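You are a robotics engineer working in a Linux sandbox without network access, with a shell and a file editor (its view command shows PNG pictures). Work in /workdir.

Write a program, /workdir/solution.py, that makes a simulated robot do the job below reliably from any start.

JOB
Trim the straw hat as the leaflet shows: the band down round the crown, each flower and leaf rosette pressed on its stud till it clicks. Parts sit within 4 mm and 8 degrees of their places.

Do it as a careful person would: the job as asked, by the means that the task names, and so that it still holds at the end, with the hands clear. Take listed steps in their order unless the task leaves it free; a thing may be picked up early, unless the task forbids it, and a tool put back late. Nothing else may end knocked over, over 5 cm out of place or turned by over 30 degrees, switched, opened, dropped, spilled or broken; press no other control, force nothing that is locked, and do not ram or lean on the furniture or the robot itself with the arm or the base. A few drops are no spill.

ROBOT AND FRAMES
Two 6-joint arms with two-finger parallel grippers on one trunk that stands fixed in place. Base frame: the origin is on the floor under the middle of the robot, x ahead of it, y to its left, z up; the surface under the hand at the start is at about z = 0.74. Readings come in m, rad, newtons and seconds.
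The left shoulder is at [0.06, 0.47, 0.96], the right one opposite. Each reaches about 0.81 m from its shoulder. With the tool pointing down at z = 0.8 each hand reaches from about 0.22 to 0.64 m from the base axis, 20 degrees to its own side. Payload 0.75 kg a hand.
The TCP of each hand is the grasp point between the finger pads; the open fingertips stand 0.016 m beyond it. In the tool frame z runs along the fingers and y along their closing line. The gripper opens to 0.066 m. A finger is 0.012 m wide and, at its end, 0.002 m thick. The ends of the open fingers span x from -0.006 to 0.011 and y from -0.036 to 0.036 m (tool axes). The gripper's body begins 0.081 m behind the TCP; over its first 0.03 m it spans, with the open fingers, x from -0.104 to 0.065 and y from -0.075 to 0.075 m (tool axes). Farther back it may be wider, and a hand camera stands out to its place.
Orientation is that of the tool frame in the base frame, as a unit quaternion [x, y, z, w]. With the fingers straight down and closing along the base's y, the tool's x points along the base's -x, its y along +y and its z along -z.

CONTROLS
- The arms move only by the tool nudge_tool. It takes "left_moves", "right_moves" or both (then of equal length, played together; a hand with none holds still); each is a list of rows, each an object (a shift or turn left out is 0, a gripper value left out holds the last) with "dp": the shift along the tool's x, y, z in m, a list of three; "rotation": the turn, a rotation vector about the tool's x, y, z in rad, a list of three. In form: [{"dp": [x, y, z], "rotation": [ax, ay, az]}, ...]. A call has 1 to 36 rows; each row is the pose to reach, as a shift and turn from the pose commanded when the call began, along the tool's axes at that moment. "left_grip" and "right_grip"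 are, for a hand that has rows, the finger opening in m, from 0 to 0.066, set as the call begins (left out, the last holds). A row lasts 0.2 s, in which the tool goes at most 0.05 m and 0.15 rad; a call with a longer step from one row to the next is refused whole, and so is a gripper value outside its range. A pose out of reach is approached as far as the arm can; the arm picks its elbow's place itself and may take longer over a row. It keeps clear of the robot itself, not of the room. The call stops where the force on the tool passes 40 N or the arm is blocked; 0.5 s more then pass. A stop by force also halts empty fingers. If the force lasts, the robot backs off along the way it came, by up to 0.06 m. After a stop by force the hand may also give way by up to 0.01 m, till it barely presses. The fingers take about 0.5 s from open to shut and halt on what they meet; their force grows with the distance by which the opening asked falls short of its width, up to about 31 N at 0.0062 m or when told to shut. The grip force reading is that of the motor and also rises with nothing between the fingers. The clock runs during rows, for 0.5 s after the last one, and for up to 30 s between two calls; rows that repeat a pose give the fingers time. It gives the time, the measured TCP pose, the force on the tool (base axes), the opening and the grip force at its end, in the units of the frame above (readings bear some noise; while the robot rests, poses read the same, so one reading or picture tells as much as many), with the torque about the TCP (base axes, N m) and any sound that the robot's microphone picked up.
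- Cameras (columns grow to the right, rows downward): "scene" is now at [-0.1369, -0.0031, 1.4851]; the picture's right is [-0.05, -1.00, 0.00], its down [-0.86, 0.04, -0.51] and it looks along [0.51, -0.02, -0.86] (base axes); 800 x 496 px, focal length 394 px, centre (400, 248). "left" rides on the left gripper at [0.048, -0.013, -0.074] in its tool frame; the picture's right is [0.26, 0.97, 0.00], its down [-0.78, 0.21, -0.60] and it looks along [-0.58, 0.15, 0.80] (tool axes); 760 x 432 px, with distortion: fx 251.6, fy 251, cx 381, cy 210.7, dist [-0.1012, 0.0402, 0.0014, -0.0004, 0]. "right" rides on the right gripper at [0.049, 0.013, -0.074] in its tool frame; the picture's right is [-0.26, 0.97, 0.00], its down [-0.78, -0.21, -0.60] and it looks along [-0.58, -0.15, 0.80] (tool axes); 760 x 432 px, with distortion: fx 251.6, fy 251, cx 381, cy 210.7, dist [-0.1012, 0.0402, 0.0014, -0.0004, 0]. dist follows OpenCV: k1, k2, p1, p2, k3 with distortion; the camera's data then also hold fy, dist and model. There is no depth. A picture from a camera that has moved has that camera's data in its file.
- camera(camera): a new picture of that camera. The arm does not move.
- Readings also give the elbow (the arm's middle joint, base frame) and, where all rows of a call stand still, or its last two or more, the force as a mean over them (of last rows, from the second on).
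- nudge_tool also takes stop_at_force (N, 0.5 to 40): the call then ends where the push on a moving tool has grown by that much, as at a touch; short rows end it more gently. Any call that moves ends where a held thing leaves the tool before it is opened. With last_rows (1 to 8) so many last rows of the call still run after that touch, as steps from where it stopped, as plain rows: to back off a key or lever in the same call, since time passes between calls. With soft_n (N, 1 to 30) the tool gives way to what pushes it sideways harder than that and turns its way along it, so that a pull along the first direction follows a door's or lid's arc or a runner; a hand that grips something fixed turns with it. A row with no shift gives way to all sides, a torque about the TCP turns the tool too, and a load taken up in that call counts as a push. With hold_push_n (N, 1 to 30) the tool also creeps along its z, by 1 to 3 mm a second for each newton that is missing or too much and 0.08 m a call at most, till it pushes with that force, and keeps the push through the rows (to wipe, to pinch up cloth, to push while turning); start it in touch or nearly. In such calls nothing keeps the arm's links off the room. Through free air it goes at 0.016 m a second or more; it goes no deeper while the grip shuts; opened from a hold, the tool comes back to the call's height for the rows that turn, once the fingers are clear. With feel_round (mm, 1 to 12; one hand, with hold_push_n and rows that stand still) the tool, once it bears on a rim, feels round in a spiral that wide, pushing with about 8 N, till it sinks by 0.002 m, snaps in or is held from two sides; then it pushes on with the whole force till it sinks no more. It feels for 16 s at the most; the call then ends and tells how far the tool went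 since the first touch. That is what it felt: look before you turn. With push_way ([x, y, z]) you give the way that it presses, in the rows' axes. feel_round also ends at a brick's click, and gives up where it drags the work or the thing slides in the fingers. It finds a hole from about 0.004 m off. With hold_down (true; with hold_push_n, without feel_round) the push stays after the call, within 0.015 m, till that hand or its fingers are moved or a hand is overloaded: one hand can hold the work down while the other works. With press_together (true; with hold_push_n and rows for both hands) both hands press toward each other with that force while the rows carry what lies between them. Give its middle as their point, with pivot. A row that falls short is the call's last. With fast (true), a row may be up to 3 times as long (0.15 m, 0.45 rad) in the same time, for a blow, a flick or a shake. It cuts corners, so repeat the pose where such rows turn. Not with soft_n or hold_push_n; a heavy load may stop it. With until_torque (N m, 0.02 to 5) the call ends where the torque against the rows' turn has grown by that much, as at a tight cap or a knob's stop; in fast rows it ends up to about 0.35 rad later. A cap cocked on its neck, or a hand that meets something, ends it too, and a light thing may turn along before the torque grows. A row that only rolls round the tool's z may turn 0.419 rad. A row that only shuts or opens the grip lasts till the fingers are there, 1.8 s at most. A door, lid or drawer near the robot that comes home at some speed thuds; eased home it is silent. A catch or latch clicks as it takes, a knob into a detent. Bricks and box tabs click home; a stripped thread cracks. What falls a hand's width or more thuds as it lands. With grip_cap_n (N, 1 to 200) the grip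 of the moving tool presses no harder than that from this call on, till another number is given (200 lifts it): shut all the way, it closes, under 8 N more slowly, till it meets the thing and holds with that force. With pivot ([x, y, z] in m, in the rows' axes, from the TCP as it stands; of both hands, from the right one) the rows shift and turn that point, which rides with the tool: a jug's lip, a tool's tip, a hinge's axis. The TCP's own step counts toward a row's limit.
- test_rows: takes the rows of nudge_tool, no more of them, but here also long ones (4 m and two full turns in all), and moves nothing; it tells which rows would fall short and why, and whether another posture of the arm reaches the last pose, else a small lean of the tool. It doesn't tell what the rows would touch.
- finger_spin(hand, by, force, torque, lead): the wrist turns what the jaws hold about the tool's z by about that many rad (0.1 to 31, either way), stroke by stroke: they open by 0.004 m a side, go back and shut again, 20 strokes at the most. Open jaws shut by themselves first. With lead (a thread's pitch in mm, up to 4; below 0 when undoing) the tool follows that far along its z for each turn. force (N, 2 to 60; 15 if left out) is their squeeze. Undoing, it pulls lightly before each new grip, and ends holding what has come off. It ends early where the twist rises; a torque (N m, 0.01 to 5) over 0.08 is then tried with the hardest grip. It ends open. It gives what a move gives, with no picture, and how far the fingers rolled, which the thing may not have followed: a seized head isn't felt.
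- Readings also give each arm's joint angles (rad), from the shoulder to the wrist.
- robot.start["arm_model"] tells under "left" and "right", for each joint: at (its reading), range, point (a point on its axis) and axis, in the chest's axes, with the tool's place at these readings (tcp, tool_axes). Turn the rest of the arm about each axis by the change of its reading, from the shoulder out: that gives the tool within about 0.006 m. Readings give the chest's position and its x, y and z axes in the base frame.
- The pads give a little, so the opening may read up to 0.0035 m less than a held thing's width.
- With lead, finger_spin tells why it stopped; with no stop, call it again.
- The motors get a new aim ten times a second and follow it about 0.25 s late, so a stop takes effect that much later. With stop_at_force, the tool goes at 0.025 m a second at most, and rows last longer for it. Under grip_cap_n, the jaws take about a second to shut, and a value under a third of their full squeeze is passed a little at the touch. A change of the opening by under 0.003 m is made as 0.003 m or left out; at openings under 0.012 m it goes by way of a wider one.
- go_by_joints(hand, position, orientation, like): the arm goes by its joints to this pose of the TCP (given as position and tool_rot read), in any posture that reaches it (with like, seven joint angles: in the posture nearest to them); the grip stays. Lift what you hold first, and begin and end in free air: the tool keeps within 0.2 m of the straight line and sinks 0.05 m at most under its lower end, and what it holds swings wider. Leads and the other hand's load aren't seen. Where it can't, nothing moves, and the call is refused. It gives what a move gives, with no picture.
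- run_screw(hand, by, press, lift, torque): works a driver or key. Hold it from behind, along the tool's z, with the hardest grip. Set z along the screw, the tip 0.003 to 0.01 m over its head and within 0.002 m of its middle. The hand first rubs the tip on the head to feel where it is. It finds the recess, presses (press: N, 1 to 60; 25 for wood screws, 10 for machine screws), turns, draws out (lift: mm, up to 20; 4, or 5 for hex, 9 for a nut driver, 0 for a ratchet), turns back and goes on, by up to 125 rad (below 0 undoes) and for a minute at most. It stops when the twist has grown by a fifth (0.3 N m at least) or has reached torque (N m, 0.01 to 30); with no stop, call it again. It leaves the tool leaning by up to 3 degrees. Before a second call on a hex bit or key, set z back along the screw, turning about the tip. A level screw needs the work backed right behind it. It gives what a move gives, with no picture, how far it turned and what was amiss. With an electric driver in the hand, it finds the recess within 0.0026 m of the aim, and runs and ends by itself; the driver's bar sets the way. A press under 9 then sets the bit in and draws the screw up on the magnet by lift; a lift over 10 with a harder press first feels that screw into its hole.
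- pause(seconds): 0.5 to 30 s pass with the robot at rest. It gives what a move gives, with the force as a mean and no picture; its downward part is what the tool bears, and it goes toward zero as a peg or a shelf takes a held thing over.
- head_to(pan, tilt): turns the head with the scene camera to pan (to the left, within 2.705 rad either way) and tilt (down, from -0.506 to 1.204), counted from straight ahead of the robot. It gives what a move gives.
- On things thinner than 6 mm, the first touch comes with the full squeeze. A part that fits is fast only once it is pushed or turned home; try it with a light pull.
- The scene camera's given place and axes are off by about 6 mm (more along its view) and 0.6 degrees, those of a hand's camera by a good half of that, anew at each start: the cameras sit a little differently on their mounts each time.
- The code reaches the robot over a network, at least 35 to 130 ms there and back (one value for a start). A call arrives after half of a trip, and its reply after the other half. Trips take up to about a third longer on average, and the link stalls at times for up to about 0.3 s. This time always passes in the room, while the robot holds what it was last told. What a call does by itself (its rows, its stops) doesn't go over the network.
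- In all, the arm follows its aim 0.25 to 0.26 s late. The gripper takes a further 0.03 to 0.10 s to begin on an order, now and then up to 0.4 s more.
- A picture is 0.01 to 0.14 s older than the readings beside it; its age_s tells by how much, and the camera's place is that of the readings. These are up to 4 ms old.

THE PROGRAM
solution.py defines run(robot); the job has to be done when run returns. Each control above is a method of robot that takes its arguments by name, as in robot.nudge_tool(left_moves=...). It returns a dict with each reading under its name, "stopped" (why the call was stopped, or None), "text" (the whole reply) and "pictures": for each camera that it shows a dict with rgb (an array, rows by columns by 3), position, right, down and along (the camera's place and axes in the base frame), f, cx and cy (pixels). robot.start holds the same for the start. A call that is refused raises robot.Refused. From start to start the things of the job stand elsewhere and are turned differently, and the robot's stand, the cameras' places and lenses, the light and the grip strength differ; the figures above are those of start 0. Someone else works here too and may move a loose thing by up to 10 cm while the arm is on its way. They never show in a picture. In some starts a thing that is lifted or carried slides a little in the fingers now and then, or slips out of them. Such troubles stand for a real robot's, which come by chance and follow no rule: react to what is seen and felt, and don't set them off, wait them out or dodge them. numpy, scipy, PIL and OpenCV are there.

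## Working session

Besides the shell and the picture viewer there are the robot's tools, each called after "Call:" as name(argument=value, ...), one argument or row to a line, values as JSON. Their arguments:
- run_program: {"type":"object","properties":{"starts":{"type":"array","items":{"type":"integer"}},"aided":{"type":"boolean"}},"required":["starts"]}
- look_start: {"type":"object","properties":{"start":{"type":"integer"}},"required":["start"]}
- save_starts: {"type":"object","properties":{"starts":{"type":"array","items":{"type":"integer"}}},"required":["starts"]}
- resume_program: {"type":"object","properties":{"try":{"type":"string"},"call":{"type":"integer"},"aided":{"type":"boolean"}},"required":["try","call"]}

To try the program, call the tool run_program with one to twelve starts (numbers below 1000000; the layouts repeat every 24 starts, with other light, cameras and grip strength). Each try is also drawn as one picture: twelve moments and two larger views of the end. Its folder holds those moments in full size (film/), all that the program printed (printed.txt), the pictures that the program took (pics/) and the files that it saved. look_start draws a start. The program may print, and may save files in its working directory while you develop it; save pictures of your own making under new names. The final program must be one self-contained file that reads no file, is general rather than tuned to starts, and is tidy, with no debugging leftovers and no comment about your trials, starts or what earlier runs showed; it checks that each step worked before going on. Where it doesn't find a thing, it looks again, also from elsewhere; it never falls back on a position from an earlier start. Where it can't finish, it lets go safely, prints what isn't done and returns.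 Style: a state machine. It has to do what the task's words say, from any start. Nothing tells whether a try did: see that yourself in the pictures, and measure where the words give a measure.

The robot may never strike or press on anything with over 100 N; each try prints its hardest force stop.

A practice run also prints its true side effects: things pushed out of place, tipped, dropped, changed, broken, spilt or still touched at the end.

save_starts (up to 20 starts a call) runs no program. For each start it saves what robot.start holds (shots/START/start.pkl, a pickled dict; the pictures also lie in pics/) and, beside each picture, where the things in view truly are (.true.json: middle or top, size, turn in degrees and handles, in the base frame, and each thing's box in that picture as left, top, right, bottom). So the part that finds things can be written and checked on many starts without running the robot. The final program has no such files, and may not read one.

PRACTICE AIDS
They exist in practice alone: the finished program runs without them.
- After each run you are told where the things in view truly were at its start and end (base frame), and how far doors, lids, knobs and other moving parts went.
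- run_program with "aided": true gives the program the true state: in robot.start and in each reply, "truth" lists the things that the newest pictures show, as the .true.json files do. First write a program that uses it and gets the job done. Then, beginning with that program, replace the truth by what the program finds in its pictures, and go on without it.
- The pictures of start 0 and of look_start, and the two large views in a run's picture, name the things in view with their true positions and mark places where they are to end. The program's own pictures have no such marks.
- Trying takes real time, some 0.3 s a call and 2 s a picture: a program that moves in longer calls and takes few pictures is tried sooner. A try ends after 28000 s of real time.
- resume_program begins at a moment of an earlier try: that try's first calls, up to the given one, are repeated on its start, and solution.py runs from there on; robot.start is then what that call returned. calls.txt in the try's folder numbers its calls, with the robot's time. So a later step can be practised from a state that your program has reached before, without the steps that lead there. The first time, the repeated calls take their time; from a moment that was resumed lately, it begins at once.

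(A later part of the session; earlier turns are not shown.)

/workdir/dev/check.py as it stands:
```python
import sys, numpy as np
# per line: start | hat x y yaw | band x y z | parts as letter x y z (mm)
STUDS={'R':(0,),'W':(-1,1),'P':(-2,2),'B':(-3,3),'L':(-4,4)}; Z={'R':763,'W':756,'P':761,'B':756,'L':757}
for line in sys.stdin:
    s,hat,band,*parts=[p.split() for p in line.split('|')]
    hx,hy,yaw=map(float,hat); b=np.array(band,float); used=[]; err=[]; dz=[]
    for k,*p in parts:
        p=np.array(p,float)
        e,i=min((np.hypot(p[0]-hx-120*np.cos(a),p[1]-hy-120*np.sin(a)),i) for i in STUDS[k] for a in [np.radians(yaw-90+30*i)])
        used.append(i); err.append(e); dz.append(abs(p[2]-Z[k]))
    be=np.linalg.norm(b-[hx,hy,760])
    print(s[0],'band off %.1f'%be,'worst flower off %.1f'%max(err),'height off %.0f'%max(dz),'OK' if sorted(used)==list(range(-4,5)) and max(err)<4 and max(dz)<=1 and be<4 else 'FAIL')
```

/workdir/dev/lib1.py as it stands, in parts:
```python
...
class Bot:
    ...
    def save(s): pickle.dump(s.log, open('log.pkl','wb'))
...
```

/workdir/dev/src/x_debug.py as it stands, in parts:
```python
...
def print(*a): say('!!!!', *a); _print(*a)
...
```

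Call:
run_program(
  starts=[1020,1021,1022,1023,1024,1025,1026,1027,1028,1029,1030,1031],
)

```text
start 1020: the program ran to its end; ended at 1561 s after 897 calls; force stops 0; side effects: none; picture: runs/036_start1020/film.png
truly, at the start (base frame, m): straw hat middle [0.425, -0.105, 0.778], turned -91.0 degrees; blue hat band middle [0.401, 0.217, 0.756], turned 63.0 degrees; leaf rosette middle [0.556, -0.324, 0.752], turned -176.0 degrees; blue anemone middle [0.588, -0.415, 0.751], turned 8.0 degrees; pink hat rose middle [0.562, 0.172, 0.756], turned 103.0 degrees; white blossom middle [0.384, -0.399, 0.751], turned -123.0 degrees; red hat rose middle [0.361, -0.306, 0.758], turned 49.0 degrees; white blossom middle [0.512, -0.404, 0.751], turned -14.0 degrees; pink hat rose middle [0.624, -0.328, 0.756], turned 137.0 degrees; blue anemone middle [0.629, 0.073, 0.751], turned 20.0 degrees; leaf rosette middle [0.659, -0.434, 0.752], turned -140.0 degrees
truly, at the end (base frame, m): straw hat middle [0.416, -0.089, 0.778], turned -93.0 degrees; blue hat band middle [0.417, -0.088, 0.76], turned 40.0 degrees; leaf rosette middle [0.48, 0.011, 0.757], turned -172.0 degrees; blue anemone middle [0.409, -0.209, 0.756], turned 126.0 degrees; pink hat rose middle [0.362, 0.018, 0.761], turned 62.0 degrees; white blossom middle [0.309, -0.143, 0.756], turned -7.0 degrees; red hat rose middle [0.296, -0.083, 0.763], turned 89.0 degrees; white blossom middle [0.315, -0.024, 0.756], turned -14.0 degrees; pink hat rose middle [0.35, -0.19, 0.761], turned -112.0 degrees; blue anemone middle [0.422, 0.031, 0.756], turned -48.0 degrees; leaf rosette middle [0.472, -0.197, 0.757], turned -17.0 degrees; drilled block middle [0.558, 0.805, 0.761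], turned -90.0 degrees
lower_band: the band does not go over the crown
The hat is trimmed.

start 1021: the program ran to its end; ended at 1113 s after 597 calls; force stops 0; side effects: none; picture: runs/036_start1021/film.png
truly, at the start (base frame, m): straw hat middle [0.413, -0.038, 0.778], turned -90.0 degrees; blue hat band middle [0.358, 0.24, 0.756], turned 98.0 degrees; leaf rosette middle [0.479, -0.279, 0.752], turned 69.0 degrees; blue anemone middle [0.514, -0.493, 0.751], turned 60.0 degrees; pink hat rose middle [0.672, 0.239, 0.756], turned 133.0 degrees; white blossom middle [0.296, -0.47, 0.751], turned 33.0 degrees; red hat rose middle [0.364, -0.28, 0.758], turned 21.0 degrees; white blossom middle [0.281, -0.272, 0.751], turned 52.0 degrees; pink hat rose middle [0.541, -0.394, 0.756], turned -137.0 degrees; blue anemone middle [0.565, 0.172, 0.751], turned -161.0 degrees; leaf rosette middle [0.256, -0.349, 0.752], turned 161.0 degrees; large orange ribbon reel middle [0.778, -0.458, 0.753], turned -70.0 degrees; leaflet middle [0.744, -0.141, 0.873], turned -85.0 degrees
truly, at the end (base frame, m): straw hat middle [0.459, -0.008, 0.778], turned -87.0 degrees; blue hat band middle [0.458, -0.008, 0.76], turned 82.0 degrees; leaf rosette middle [0.523, -0.11, 0.757], turned -134.0 degrees; blue anemone middle [0.466, -0.128, 0.756], turned -145.0 degrees; pink hat rose middle [0.394, 0.093, 0.761], turned 59.0 degrees; white blossom middle [0.353, 0.046, 0.756], turned 107.0 degrees; red hat rose middle [0.34, -0.014, 0.763], turned 74.0 degrees; white blossom middle [0.359, -0.073, 0.756], turned -38.0 degrees; pink hat rose middle [0.405, -0.115, 0.761], turned 17.0 degrees; blue anemone middle [0.453, 0.112, 0.756], turned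 163.0 degrees; leaf rosette middle [0.516, 0.099, 0.757], turned 18.0 degrees; drilled block middle [0.508, 0.855, 0.761], turned -90.0 degrees
The hat is trimmed.

start 1022: the program ran to its end; ended at 1084 s after 604 calls; force stops 0; side effects: none; picture: runs/036_start1022/film.png
truly, at the start (base frame, m): straw hat middle [0.413, -0.038, 0.778], turned -90.0 degrees; blue hat band middle [0.313, 0.267, 0.756], turned -89.0 degrees; leaf rosette middle [0.285, -0.235, 0.752], turned -118.0 degrees; blue anemone middle [0.605, -0.216, 0.751], turned -82.0 degrees; pink hat rose middle [0.487, 0.168, 0.756], turned 126.0 degrees; white blossom middle [0.31, -0.367, 0.751], turned -131.0 degrees; red hat rose middle [0.448, -0.288, 0.758], turned 7.0 degrees; white blossom middle [0.647, -0.326, 0.751], turned 150.0 degrees; pink hat rose middle [0.572, -0.529, 0.756], turned 126.0 degrees; blue anemone middle [0.54, 0.243, 0.751], turned 49.0 degrees; leaf rosette middle [0.377, -0.459, 0.752], turned -58.0 degrees
truly, at the end (base frame, m): straw hat middle [0.459, -0.007, 0.778], turned -87.0 degrees; blue hat band middle [0.459, -0.005, 0.76], turned 150.0 degrees; leaf rosette middle [0.513, 0.102, 0.757], turned 107.0 degrees; blue anemone middle [0.466, -0.126, 0.756], turned 14.0 degrees; pink hat rose middle [0.394, 0.094, 0.761], turned 117.0 degrees; white blossom middle [0.352, 0.048, 0.756], turned 99.0 degrees; red hat rose middle [0.34, -0.013, 0.763], turned 55.0 degrees; white blossom middle [0.359, -0.072, 0.756], turned -171.0 degrees; pink hat rose middle [0.405, -0.114, 0.761], turned -86.0 degrees; blue anemone middle [0.453, 0.113, 0.756], turned 40.0 degrees; leaf rosette middle [0.523, -0.106, 0.757],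 turned 143.0 degrees; drilled block middle [0.508, 0.855, 0.761], turned -90.0 degrees
The hat is trimmed.

start 1023: the program ran to its end; ended at 1224 s after 694 calls; force stops 0; side effects: none; picture: runs/036_start1023/film.png
truly, at the start (base frame, m): straw hat middle [0.413, -0.038, 0.778], turned -90.0 degrees; blue hat band middle [0.336, 0.274, 0.756], turned -105.0 degrees; leaf rosette middle [0.298, -0.265, 0.752], turned -92.0 degrees; blue anemone middle [0.631, -0.346, 0.751], turned 95.0 degrees; pink hat rose middle [0.555, 0.196, 0.756], turned -8.0 degrees; white blossom middle [0.542, -0.279, 0.751], turned 161.0 degrees; red hat rose middle [0.344, -0.352, 0.758], turned -110.0 degrees; white blossom middle [0.444, -0.271, 0.751], turned -101.0 degrees; pink hat rose middle [0.402, -0.445, 0.756], turned -113.0 degrees; blue anemone middle [0.509, 0.325, 0.751], turned -38.0 degrees; leaf rosette middle [0.655, -0.243, 0.752], turned 104.0 degrees; leaflet middle [0.719, 0.04, 0.873], turned -92.0 degrees
truly, at the end (base frame, m): straw hat middle [0.456, -0.005, 0.778], turned -89.0 degrees; blue hat band middle [0.454, -0.005, 0.76], turned 153.0 degrees; leaf rosette middle [0.512, 0.102, 0.757], turned 137.0 degrees; blue anemone middle [0.459, -0.125, 0.756], turned -158.0 degrees; pink hat rose middle [0.393, 0.098, 0.761], turned -36.0 degrees; white blossom middle [0.353, -0.067, 0.756], turned -130.0 degrees; red hat rose middle [0.336, -0.008, 0.763], turned -50.0 degrees; white blossom middle [0.35, 0.053, 0.756], turned -76.0 degrees; pink hat rose middle [0.398, -0.11, 0.761], turned 52.0 degrees; blue anemone middle [0.453, 0.115, 0.756], turned -56.0 degrees; leaf rosette middle [0.517, -0.108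, 0.757], turned -145.0 degrees; drilled block middle [0.508, 0.855, 0.761], turned -90.0 degrees
The hat is trimmed.

start 1024: the program ran to its end; ended at 1069 s after 588 calls; force stops 0; side effects: none; picture: runs/036_start1024/film.png
truly, at the start (base frame, m): straw hat middle [0.469, -0.044, 0.778], turned -95.0 degrees; blue hat band middle [0.418, 0.254, 0.756], turned -98.0 degrees; leaf rosette middle [0.321, -0.41, 0.752], turned 27.0 degrees; blue anemone middle [0.394, -0.326, 0.751], turned 180.0 degrees; pink hat rose middle [0.575, 0.278, 0.756], turned -54.0 degrees; white blossom middle [0.494, -0.425, 0.751], turned 142.0 degrees; red hat rose middle [0.433, -0.52, 0.758], turned 109.0 degrees; white blossom middle [0.535, -0.279, 0.751], turned 51.0 degrees; pink hat rose middle [0.412, -0.394, 0.756], turned -86.0 degrees; blue anemone middle [0.601, 0.162, 0.751], turned 128.0 degrees; leaf rosette middle [0.624, -0.269, 0.752], turned -1.0 degrees
truly, at the end (base frame, m): straw hat middle [0.46, -0.013, 0.778], turned -94.0 degrees; blue hat band middle [0.46, -0.013, 0.76], turned -161.0 degrees; leaf rosette middle [0.527, 0.089, 0.757], turned 96.0 degrees; blue anemone middle [0.452, -0.132, 0.756], turned -48.0 degrees; pink hat rose middle [0.407, 0.095, 0.761], turned -75.0 degrees; white blossom middle [0.361, 0.054, 0.756], turned 171.0 degrees; red hat rose middle [0.341, -0.005, 0.763], turned -175.0 degrees; white blossom middle [0.353, -0.066, 0.756], turned 117.0 degrees; pink hat rose middle [0.394, -0.112, 0.761], turned 67.0 degrees; blue anemone middle [0.468, 0.107, 0.756], turned 57.0 degrees; leaf rosette middle [0.513, -0.119, 0.757], turned 114.0 degrees
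The hat is trimmed.

start 1025: the program ran to its end; ended at 1355 s after 751 calls; force stops 0; side effects: none; picture: runs/036_start1025/film.png
truly, at the start (base frame, m): straw hat middle [0.485, -0.041, 0.778], turned -91.0 degrees; blue hat band middle [0.469, 0.354, 0.756], turned -86.0 degrees; leaf rosette middle [0.307, -0.27, 0.752], turned -110.0 degrees; blue anemone middle [0.355, -0.449, 0.751], turned 153.0 degrees; pink hat rose middle [0.612, 0.283, 0.756], turned -2.0 degrees; white blossom middle [0.59, -0.282, 0.751], turned 97.0 degrees; red hat rose middle [0.345, -0.342, 0.758], turned 5.0 degrees; white blossom middle [0.492, -0.318, 0.751], turned -174.0 degrees; pink hat rose middle [0.411, -0.272, 0.756], turned 123.0 degrees; blue anemone middle [0.575, 0.17, 0.751], turned -106.0 degrees; leaf rosette middle [0.453, -0.476, 0.752], turned -65.0 degrees
truly, at the end (base frame, m): straw hat middle [0.48, -0.042, 0.778], turned -91.0 degrees; blue hat band middle [0.479, -0.041, 0.76], turned -118.0 degrees; leaf rosette middle [0.543, 0.06, 0.757], turned -58.0 degrees; blue anemone middle [0.478, -0.162, 0.756], turned -43.0 degrees; pink hat rose middle [0.422, 0.063, 0.761], turned -33.0 degrees; white blossom middle [0.375, -0.1, 0.756], turned 126.0 degrees; red hat rose middle [0.36, -0.04, 0.763], turned -95.0 degrees; white blossom middle [0.377, 0.02, 0.756], turned -155.0 degrees; pink hat rose middle [0.419, -0.145, 0.761], turned -108.0 degrees; blue anemone middle [0.482, 0.078, 0.756], turned -145.0 degrees; leaf rosette middle [0.538, -0.145, 0.757], turned 124.0 degrees
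The hat is trimmed.

start 1026: the program ran to its end; ended at 1155 s after 659 calls; force stops 0; side effects: none; picture: runs/036_start1026/film.png
truly, at the start (base frame, m): straw hat middle [0.507, -0.067, 0.778], turned -94.0 degrees; blue hat band middle [0.496, 0.321, 0.756], turned -176.0 degrees; leaf rosette middle [0.36, -0.372, 0.752], turned 149.0 degrees; blue anemone middle [0.45, -0.313, 0.751], turned 125.0 degrees; pink hat rose middle [0.557, 0.177, 0.756], turned -150.0 degrees; white blossom middle [0.631, -0.49, 0.751], turned -53.0 degrees; red hat rose middle [0.678, -0.309, 0.758], turned 13.0 degrees; white blossom middle [0.605, -0.275, 0.751], turned -68.0 degrees; pink hat rose middle [0.432, -0.431, 0.756], turned -66.0 degrees; blue anemone middle [0.677, 0.22, 0.751], turned -98.0 degrees; leaf rosette middle [0.564, -0.363, 0.752], turned 67.0 degrees
truly, at the end (base frame, m): straw hat middle [0.449, -0.036, 0.778], turned -95.0 degrees; blue hat band middle [0.449, -0.035, 0.76], turned -172.0 degrees; leaf rosette middle [0.517, 0.062, 0.757], turned -157.0 degrees; blue anemone middle [0.438, -0.155, 0.756], turned -104.0 degrees; pink hat rose middle [0.399, 0.073, 0.761], turned -174.0 degrees; white blossom middle [0.351, 0.034, 0.756], turned -44.0 degrees; red hat rose middle [0.329, -0.025, 0.763], turned -6.0 degrees; white blossom middle [0.34, -0.086, 0.756], turned -51.0 degrees; pink hat rose middle [0.38, -0.134, 0.761], turned 92.0 degrees; blue anemone middle [0.46, 0.084, 0.756], turned -180.0 degrees; leaf rosette middle [0.498, -0.146, 0.757], turned -141.0 degrees
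The hat is trimmed.

start 1027: the program ran to its end; ended at 1324 s after 753 calls; force stops 0; side effects: none; picture: runs/036_start1027/film.png
truly, at the start (base frame, m): straw hat middle [0.413, -0.038, 0.778], turned -90.0 degrees; blue hat band middle [0.366, 0.364, 0.756], turned 180.0 degrees; leaf rosette middle [0.253, -0.251, 0.752], turned -86.0 degrees; blue anemone middle [0.393, -0.386, 0.751], turned -8.0 degrees; pink hat rose middle [0.478, 0.175, 0.756], turned 17.0 degrees; white blossom middle [0.313, -0.436, 0.751], turned -108.0 degrees; red hat rose middle [0.372, -0.254, 0.758], turned 58.0 degrees; white blossom middle [0.612, -0.211, 0.751], turned 119.0 degrees; pink hat rose middle [0.455, -0.334, 0.756], turned 0.0 degrees; blue anemone middle [0.544, 0.284, 0.751], turned -5.0 degrees; leaf rosette middle [0.536, -0.305, 0.752], turned -101.0 degrees; leaflet middle [0.712, 0.07, 0.873], turned -94.0 degrees
truly, at the end (base frame, m): straw hat middle [0.415, -0.041, 0.778], turned -90.0 degrees; blue hat band middle [0.416, -0.041, 0.76], turned 42.0 degrees; leaf rosette middle [0.475, 0.065, 0.757], turned 109.0 degrees; blue anemone middle [0.415, -0.161, 0.756], turned 147.0 degrees; pink hat rose middle [0.356, 0.063, 0.761], turned 130.0 degrees; white blossom middle [0.311, -0.1, 0.756], turned -157.0 degrees; red hat rose middle [0.295, -0.04, 0.763], turned 95.0 degrees; white blossom middle [0.311, 0.02, 0.756], turned 54.0 degrees; pink hat rose middle [0.355, -0.144, 0.761], turned 139.0 degrees; blue anemone middle [0.416, 0.079, 0.756], turned -32.0 degrees; leaf rosette middle [0.476, -0.144, 0.757], turned 49.0 degrees; drilled block middle [0.508, 0.855, 0.761], turned -90.0 degrees
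seat_flower: the left arm was stopped on its way
put_back: the pink rose slipped out
The hat is trimmed.

start 1028: the program ran to its end; ended at 1083 s after 615 calls; force stops 0; side effects: none; picture: runs/036_start1028/film.png
truly, at the start (base frame, m): straw hat middle [0.353, 0.009, 0.778], turned -91.0 degrees; blue hat band middle [0.29, 0.297, 0.756], turned 82.0 degrees; leaf rosette middle [0.283, -0.331, 0.752], turned -63.0 degrees; blue anemone middle [0.309, -0.468, 0.751], turned -26.0 degrees; pink hat rose middle [0.475, 0.389, 0.756], turned 14.0 degrees; white blossom middle [0.46, -0.398, 0.751], turned 121.0 degrees; red hat rose middle [0.374, -0.359, 0.758], turned -20.0 degrees; white blossom middle [0.293, -0.216, 0.751], turned 99.0 degrees; pink hat rose middle [0.577, -0.271, 0.756], turned -178.0 degrees; blue anemone middle [0.57, 0.317, 0.751], turned 164.0 degrees; leaf rosette middle [0.369, -0.186, 0.752], turned 166.0 degrees; leaflet middle [0.668, 0.032, 0.873], turned -84.0 degrees
truly, at the end (base frame, m): straw hat middle [0.425, -0.009, 0.778], turned -75.0 degrees; blue hat band middle [0.425, -0.008, 0.76], turned 114.0 degrees; leaf rosette middle [0.454, 0.107, 0.757], turned -178.0 degrees; blue anemone middle [0.456, -0.125, 0.756], turned -12.0 degrees; pink hat rose middle [0.34, 0.076, 0.761], turned 57.0 degrees; white blossom middle [0.309, 0.022, 0.756], turned 142.0 degrees; red hat rose middle [0.309, -0.04, 0.763], turned 48.0 degrees; white blossom middle [0.34, -0.094, 0.756], turned 54.0 degrees; pink hat rose middle [0.394, -0.125, 0.761], turned -68.0 degrees; blue anemone middle [0.394, 0.107, 0.756], turned 138.0 degrees; leaf rosette middle [0.508, -0.094, 0.757], turned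 -172.0 degrees; drilled block middle [0.458, 0.855, 0.761], turned -90.0 degrees; large orange ribbon reel middle [0.728, -0.458, 0.753], turned -70.0 degrees; black stock box middle [0.728, 0.402, 0.769], turned -93.0 degrees
The hat is trimmed.

start 1029: the program ran to its end; ended at 1626 s after 900 calls; force stops 0; side effects: none; picture: runs/036_start1029/film.png
truly, at the start (base frame, m): straw hat middle [0.452, -0.024, 0.778], turned 104.0 degrees; blue hat band middle [0.395, 0.27, 0.756], turned -92.0 degrees; leaf rosette middle [0.325, -0.339, 0.752], turned -21.0 degrees; blue anemone middle [0.454, -0.511, 0.751], turned 154.0 degrees; pink hat rose middle [0.569, 0.216, 0.756], turned -79.0 degrees; white blossom middle [0.612, -0.38, 0.751], turned 60.0 degrees; red hat rose middle [0.462, -0.333, 0.758], turned -83.0 degrees; white blossom middle [0.328, -0.255, 0.751], turned 106.0 degrees; pink hat rose middle [0.486, -0.427, 0.756], turned 54.0 degrees; blue anemone middle [0.695, 0.204, 0.751], turned 153.0 degrees; leaf rosette middle [0.623, -0.277, 0.752], turned 169.0 degrees
truly, at the end (base frame, m): straw hat middle [0.46, -0.005, 0.778], turned -104.0 degrees; blue hat band middle [0.459, -0.005, 0.76], turned 38.0 degrees; leaf rosette middle [0.545, 0.083, 0.757], turned 34.0 degrees; blue anemone middle [0.432, -0.121, 0.756], turned -45.0 degrees; pink hat rose middle [0.427, 0.111, 0.761], turned -105.0 degrees; white blossom middle [0.345, -0.038, 0.756], turned 86.0 degrees; red hat rose middle [0.344, 0.024, 0.763], turned -55.0 degrees; white blossom middle [0.374, 0.078, 0.756], turned 160.0 degrees; pink hat rose middle [0.378, -0.091, 0.761], turned -167.0 degrees; blue anemone middle [0.489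, 0.112, 0.756], turned 74.0 degrees; leaf rosette middle [0.494, -0.122, 0.757], turned -104.0 degrees
The hat is trimmed.

start 1030: the program ran to its end; ended at 1324 s after 753 calls; force stops 0; side effects: none; picture: runs/036_start1030/film.png
truly, at the start (base frame, m): straw hat middle [0.513, -0.037, 0.778], turned -177.0 degrees; blue hat band middle [0.554, 0.366, 0.756], turned 68.0 degrees; leaf rosette middle [0.317, -0.173, 0.752], turned 2.0 degrees; blue anemone middle [0.497, -0.254, 0.751], turned 66.0 degrees; pink hat rose middle [0.632, 0.207, 0.756], turned 89.0 degrees; white blossom middle [0.634, -0.425, 0.751], turned 21.0 degrees; red hat rose middle [0.61, -0.36, 0.758], turned 91.0 degrees; white blossom middle [0.403, -0.361, 0.751], turned -98.0 degrees; pink hat rose middle [0.467, -0.373, 0.756], turned -63.0 degrees; blue anemone middle [0.363, 0.208, 0.751], turned -171.0 degrees; leaf rosette middle [0.371, -0.492, 0.752], turned 83.0 degrees
truly, at the end (base frame, m): straw hat middle [0.435, -0.023, 0.778], turned -101.0 degrees; blue hat band middle [0.434, -0.024, 0.76], turned 140.0 degrees; leaf rosette middle [0.474, -0.135, 0.757], turned 130.0 degrees; blue anemone middle [0.413, -0.141, 0.756], turned 178.0 degrees; pink hat rose middle [0.395, 0.09, 0.761], turned 15.0 degrees; white blossom middle [0.322, -0.063, 0.756], turned 56.0 degrees; red hat rose middle [0.317, -0.001, 0.763], turned 99.0 degrees; white blossom middle [0.344, 0.055, 0.756], turned -6.0 degrees; pink hat rose middle [0.357, -0.114, 0.761], turned 71.0 degrees; blue anemone middle [0.457, 0.095, 0.756], turned -159.0 degrees; leaf rosette middle [0.511, 0.068, 0.757], turned 165.0 degrees
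The hat is trimmed.

start 1031: the program ran to its end; ended at 1073 s after 597 calls; force stops 0; side effects: none; picture: runs/036_start1031/film.png
truly, at the start (base frame, m): straw hat middle [0.413, -0.038, 0.778], turned -90.0 degrees; blue hat band middle [0.357, 0.38, 0.756], turned 64.0 degrees; leaf rosette middle [0.25, -0.241, 0.752], turned 163.0 degrees; blue anemone middle [0.482, -0.509, 0.751], turned -168.0 degrees; pink hat rose middle [0.447, 0.187, 0.756], turned 131.0 degrees; white blossom middle [0.627, -0.264, 0.751], turned 145.0 degrees; red hat rose middle [0.469, -0.363, 0.758], turned -2.0 degrees; white blossom middle [0.519, -0.245, 0.751], turned -66.0 degrees; pink hat rose middle [0.614, -0.163, 0.756], turned 83.0 degrees; blue anemone middle [0.544, 0.325, 0.751], turned -169.0 degrees; leaf rosette middle [0.402, -0.447, 0.752], turned -57.0 degrees; leaflet middle [0.758, 0.036, 0.873], turned -88.0 degrees
truly, at the end (base frame, m): straw hat middle [0.409, -0.032, 0.778], turned -90.0 degrees; blue hat band middle [0.408, -0.031, 0.76], turned -64.0 degrees; leaf rosette middle [0.47, 0.073, 0.757], turned 26.0 degrees; blue anemone middle [0.409, -0.152, 0.756], turned -13.0 degrees; pink hat rose middle [0.349, 0.071, 0.761], turned 130.0 degrees; white blossom middle [0.305, 0.027, 0.756], turned 87.0 degrees; red hat rose middle [0.289, -0.033, 0.763], turned 45.0 degrees; white blossom middle [0.305, -0.093, 0.756], turned -11.0 degrees; pink hat rose middle [0.349, -0.136, 0.761], turned 154.0 degrees; blue anemone middle [0.408, 0.088, 0.756], turned 161.0 degrees; leaf rosette middle [0.468, -0.135, 0.757], turned 129.0 degrees; drilled block middle [0.508, 0.855, 0.761], turned -90.0 degrees
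The hat is trimmed.
```

```bash
cd /workdir && python3 dev/check.py <<'E'
1020|416 -89 -93|417 -88 760|L 480 11 757|B 409 -209 756|P 362 18 761|W 309 -143 756|R 296 -83 763|W 315 -24 756|P 350 -190 761|B 422 31 756|L 472 -197 757
1021|459 -8 -87|458 -8 760|L 523 -110 757|B 466 -128 756|P 394 93 761|W 353 46 756|R 340 -14 763|W 359 -73 756|P 405 -115 761|B 453 112 756|L 516 99 757
1022|459 -7 -87|459 -5 760|L 513 102 757|B 466 -126 756|P 394 94 761|W 352 48 756|R 340 -13 763|W 359 -72 756|P 405 -114 761|B 453 113 756|L 523 -106 757
1023|456 -5 -89|454 -5 760|L 512 102 757|B 459 -125 756|P 393 98 761|W 353 -67 756|R 336 -8 763|W 350 53 756|P 398 -110 761|B 453 115 756|L 517 -108 757
1024|460 -13 -94|460 -13 760|L 527 89 757|B 452 -132 756|P 407 95 761|W 361 54 756|R 341 -5 763|W 353 -66 756|P 394 -112 761|B 468 107 756|L 513 -119 757
1025|480 -42 -91|479 -41 760|L 543 60 757|B 478 -162 756|P 422 63 761|W 375 -100 756|R 360 -40 763|W 377 20 756|P 419 -145 761|B 482 78 756|L 538 -145 757
1026|449 -36 -95|449 -35 760|L 517 62 757|B 438 -155 756|P 399 73 761|W 351 34 756|R 329 -25 763|W 340 -86 756|P 380 -134 761|B 460 84 756|L 498 -146 757
1027|415 -41 -90|416 -41 760|L 475 65 757|B 415 -161 756|P 356 63 761|W 311 -100 756|R 295 -40 763|W 311 20 756|P 355 -144 761|B 416 79 756|L 476 -144 757
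1028|425 -9 -75|425 -8 760|L 454 107 757|B 456 -125 756|P 340 76 761|W 309 22 756|R 309 -40 763|W 340 -94 756|P 394 -125 761|B 394 107 756|L 508 -94 757
1029|460 -5 -104|459 -5 760|L 545 83 757|B 432 -121 756|P 427 111 761|W 345 -38 756|R 344 24 763|W 374 78 756|P 378 -91 761|B 489 112 756|L 494 -122 757
1030|435 -23 -101|434 -24 760|L 474 -135 757|B 413 -141 756|P 395 90 761|W 322 -63 756|R 317 -1 763|W 344 55 756|P 357 -114 761|B 457 95 756|L 511 68 757
1031|409 -32 -90|408 -31 760|L 470 73 757|B 409 -152 756|P 349 71 761|W 305 27 756|R 289 -33 763|W 305 -93 756|P 349 -136 761|B 408 88 756|L 468 -135 757
E
ls runs/036_start1027 runs/036_start1027/film; cat runs/036_start1027/printed.txt; cat runs/036_start1020/printed.txt; grep -n -i -E "stop|block|thud|slip|left the" runs/036_start1027/calls.txt | head -20; head -5 runs/036_start1027/calls.txt
```

```text
1020 band off 1.4 worst flower off 1.9 height off 0 OK
1021 band off 1.0 worst flower off 2.5 height off 0 OK
1022 band off 2.0 worst flower off 2.1 height off 0 OK
1023 band off 2.0 worst flower off 3.0 height off 0 OK
1024 band off 0.0 worst flower off 2.5 height off 0 OK
1025 band off 1.4 worst flower off 2.0 height off 0 OK
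1026 band off 1.0 worst flower off 2.1 height off 0 OK
1027 band off 1.0 worst flower off 2.1 height off 0 OK
1028 band off 1.0 worst flower off 2.1 height off 0 OK
1029 band off 1.0 worst flower off 2.3 height off 0 OK
1030 band off 1.4 worst flower off 2.8 height off 0 OK
1031 band off 1.4 worst flower off 1.5 height off 0 OK
runs/036_start1027:
calls.txt
film
film.png
pics
printed.txt
solution.py

runs/036_start1027/film:
00_0s.png
01_47s.png
02_82s.png
03_137s.png
04_214s.png
05_331s.png
06_461s.png
07_668s.png
08_781s.png
09_963s.png
10_1129s.png
11_1324s.png
seat_flower: the left arm was stopped on its way
put_back: the pink rose slipped out
The hat is trimmed.
lower_band: the band does not go over the crown
The hat is trimmed.
1 0.8 s go_by_joints
2 3.4 s nudge_tool
3 4.5 s nudge_tool
4 5.3 s go_by_joints
5 9.9 s nudge_tool
```

View /workdir/runs/036_start1027/film.png

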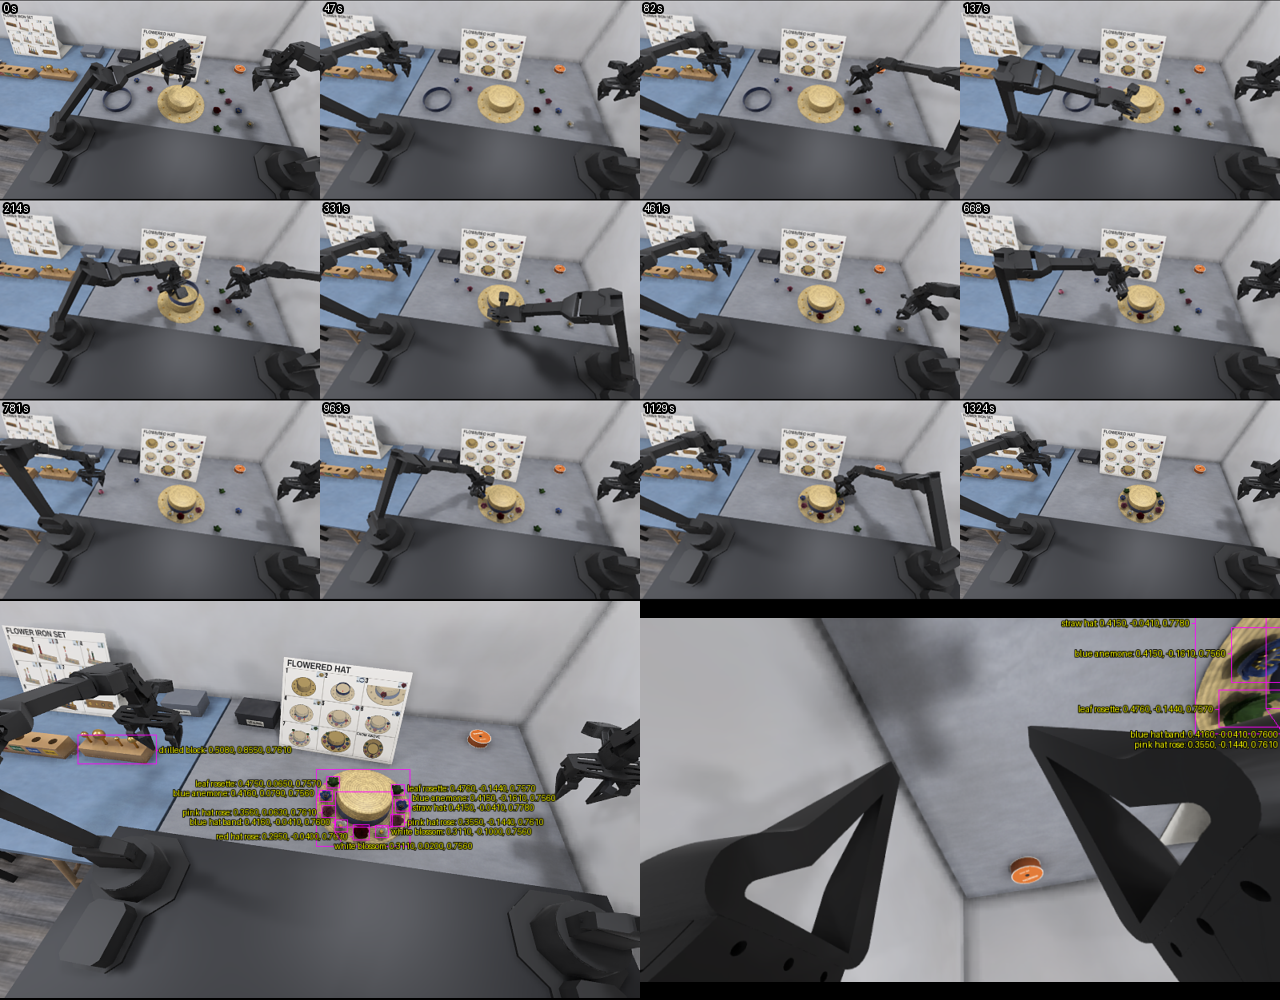

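View /workdir/runs/036_start1020/film.png

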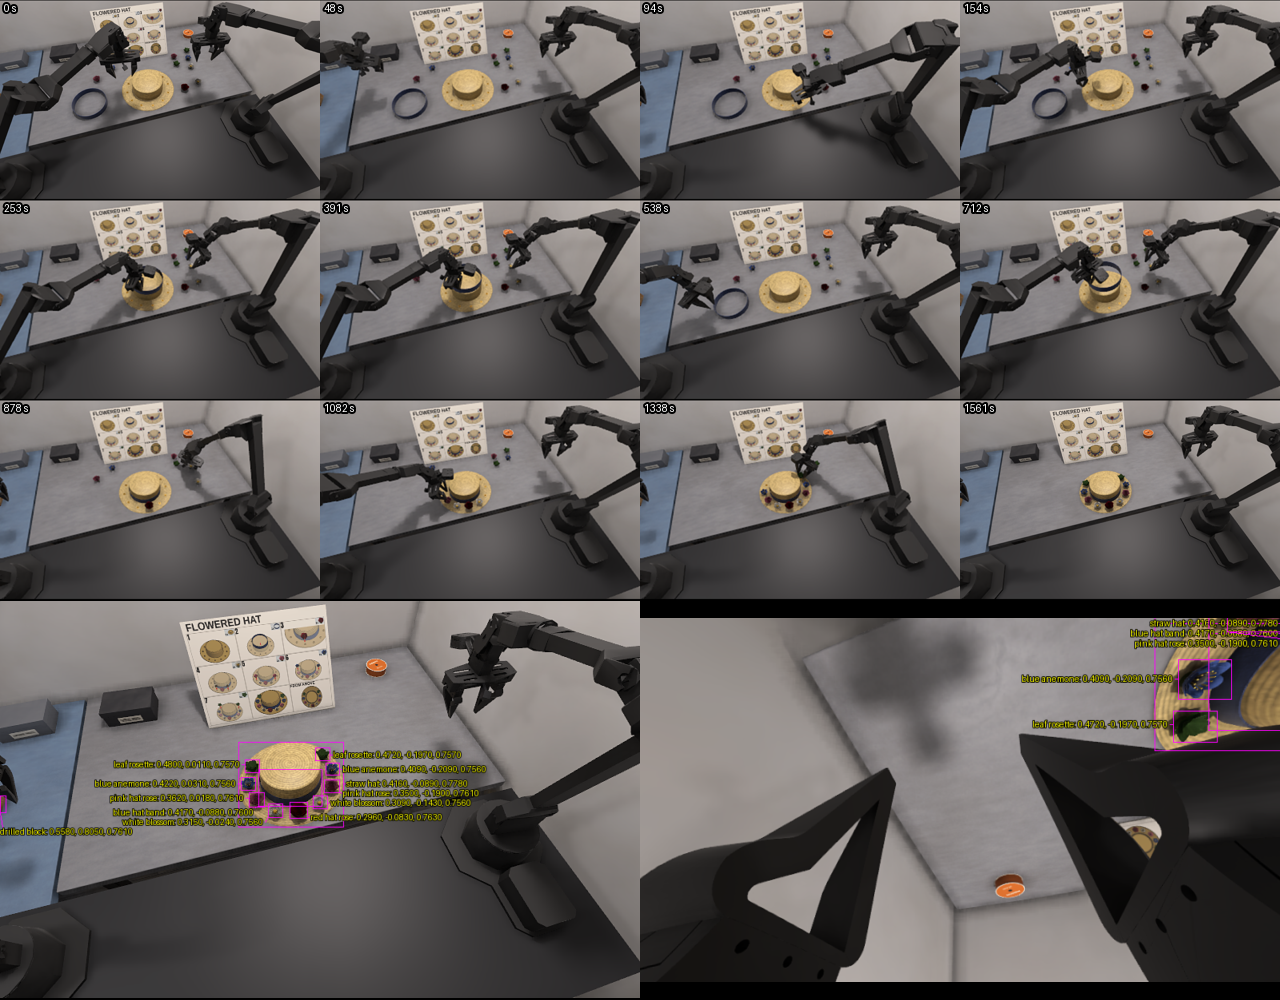

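```bash
cd /workdir && python3 - <<'E'
from PIL import Image
import glob
a=sorted(glob.glob('runs/036_start1027/film/*.png')); b=sorted(glob.glob('runs/036_start1020/film/*.png'))
ims=[Image.open(p).convert('RGB') for p in (a[7],a[8],b[4],b[5])]
print([i.size for i in ims])
W,H=ims[0].size
out=Image.new('RGB',(1400,2*470))
boxes=[(0.1,0.1,0.85,0.85)]*2+[(0.25,0.15,0.75,0.65)]*2
for k,(i,bx) in enumerate(zip(ims,boxes)):
    c=i.crop((int(bx[0]*W),int(bx[1]*H),int(bx[2]*W),int(bx[3]*H))).resize((700,470),Image.LANCZOS)
    out.paste(c,((k%2)*700,(k//2)*470))
out.save('/tmp/moments.png')
E
ls runs/036_start1020/pics | wc -l; ls runs/036_start1027/pics | wc -l; grep -n "does not go over" -B45 -A6 solution.py | sed -n 1,110p
```

```text
[(640, 400), (640, 400), (640, 400), (640, 400)]
300
244
1784-        band = fit_band(views, self.table.hat, np.r_[middle, 0, 0], [0.008, 0.008, 0.006, 0.06, 0.06])[1]
1785-        if band is None:
1786-            self.origin = None
1787-            raise Trouble("the band is not in the fingers")
1788-        return band
1789-
1790-    def lower_band(self):
1791-        """Centres the band over the crown, with the other hand looking on, and lets it slide down."""
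1792-        arm, helper, table = self.arm, self.other(self.arm), self.table
1793-        stance = table.band_stance(arm, self.band_over_crown(), self.band_lean)
1794-        require(stance is not None, "the crown is out of reach")
1795-        arm.travel(stance.place, stance.axes)
1796-        lookout = best_stance(helper, np.zeros(3), above(table.hat + [0.0, helper.side * 0.24, 0.0], 0.15),
1797-                              fan(-helper.side * np.pi / 2, 0.5), 0.5, WIDE_OPEN, table.clearance())
1798-        if lookout is not None:
1799-            helper.travel(lookout.place, lookout.axes)
1800-
1801-        drift, lowered = np.zeros(3), False
1802-        for _ in range(20):
1803-            views = [arm.look()] + ([] if lookout is None else [helper.look()])
1804-            self.follow_hat(views)
1805-            band = self.held_band(views)
1806-            rim, offset = rim_height(band), (band[:3] - above(table.hat, 0.0)) * [1, 1, 0]
1807-            if rim < CROWN_SHOULDER - 0.003:
1808-                arm.grip(0.012, 5)
1809-                self.origin = None
1810-                arm.rise()
1811-                return self.check_band
1812-            place, axes = arm.pose()
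1813-            middle = axes.T @ (band[:3] - place)
1814-            if lowered:   # it has caught on the crown's shoulder
1815-                drift = np.clip(drift + 0.4 * offset, -0.0015, 0.0015)
1816-                arm.relax()
1817-                arm.move(place + 0.006 * UP, axes, step=0.003)
1818-            lowered = not lowered and rim < CROWN_HEIGHT - 0.002
1819-            if lowered:
1820-                arm.touch_down(middle, above(table.hat, CROWN_SHOULDER + BAND_HEIGHT / 2) - drift, 0.008)
1821-                continue
1822-            centred = (np.linalg.norm(offset) < 0.0028 and np.linalg.norm(band[3:]) < 0.04
1823-                       and rim < CROWN_HEIGHT + 0.022)
1824-            height = CROWN_SHOULDER + 0.007 if centred else CROWN_HEIGHT + 0.012
1825-            axes = expm(-np.r_[band[3:], 0.0]) @ axes
1826-            place = above(table.hat, height + BAND_HEIGHT / 2) - axes @ middle
1827-            arm.move(place + 0.0015 * UP, axes, step=0.005)
1828-            arm.settle(place, axes)
1829:        raise Trouble("the band does not go over the crown")
1830-
1831-    def check_band(self):
1832-        views = self.hat_pictures(2)
1833-        self.follow_hat(views)
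1834-        self.note_band(views)
1835-        return self.choose
```

View /tmp/moments.png

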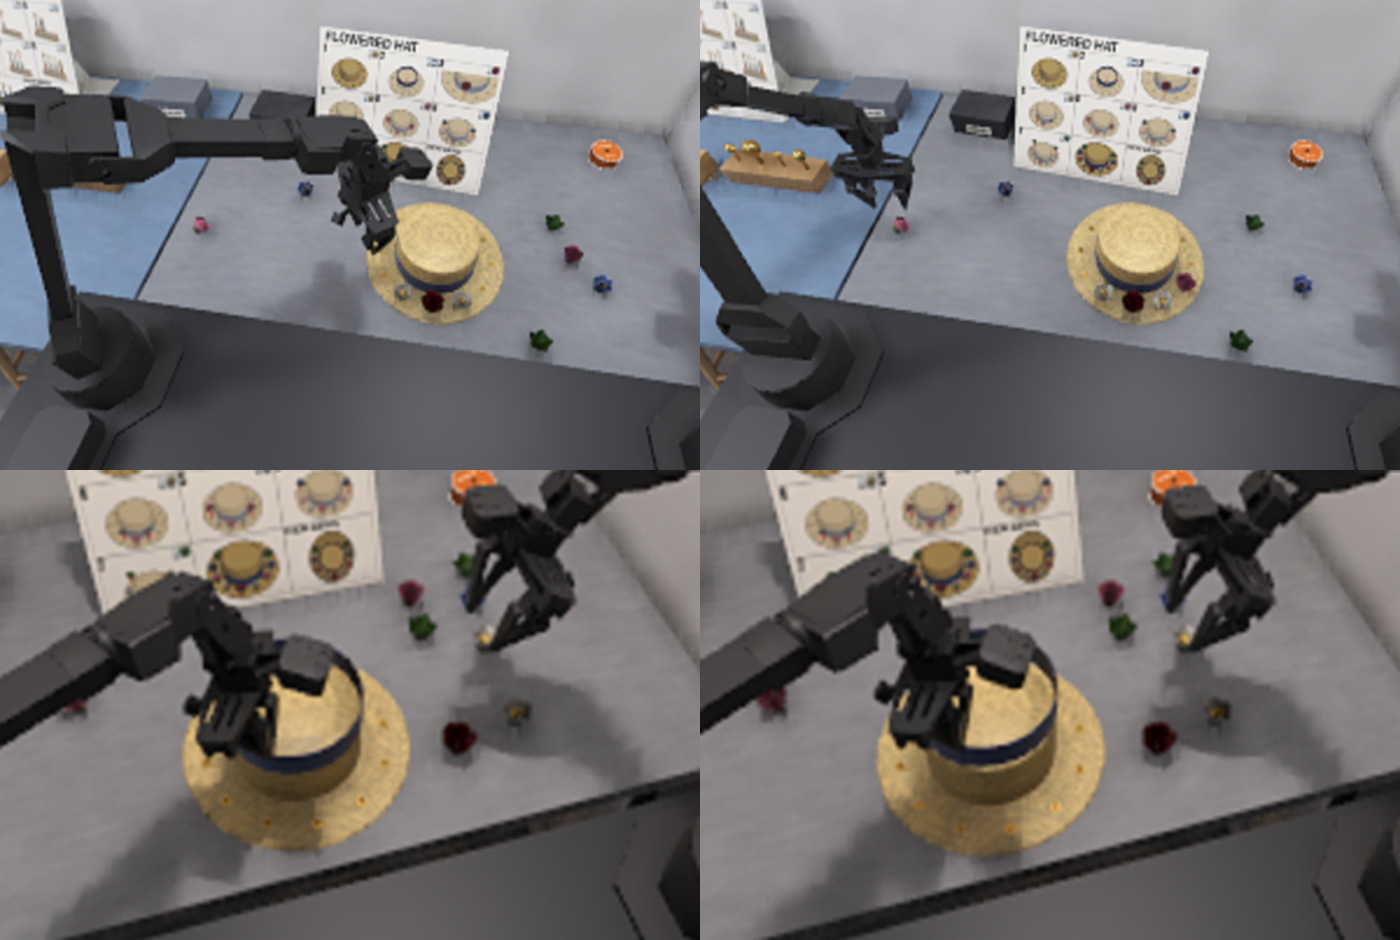

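```bash
cd /workdir && rm -rf runs/*/pics && md5sum solution.py runs/035_start1008/solution.py runs/036_start1031/solution.py && cat runs/035_start*/printed.txt runs/036_start*/printed.txt | sort | uniq -c && grep -n -E "^(import|from) |open\(|np\.load|imread|pickle|truth" solution.py
```

```text
7f9f191bbf2353255647dc12d28043f2  solution.py
7f9f191bbf2353255647dc12d28043f2  runs/035_start1008/solution.py
7f9f191bbf2353255647dc12d28043f2  runs/036_start1031/solution.py
     24 The hat is trimmed.
      1 lower_band: the band does not go over the crown
      1 put_back: the pink rose slipped out
      1 seat_flower: the left arm was stopped on its way
6:from collections import Counter, namedtuple
7:from itertools import product
9:import cv2
10:import numpy as np
11:from scipy.ndimage import gaussian_filter1d, map_coordinates
12:from scipy.optimize import least_squares, minimize
13:from scipy.spatial.transform import Rotation
```

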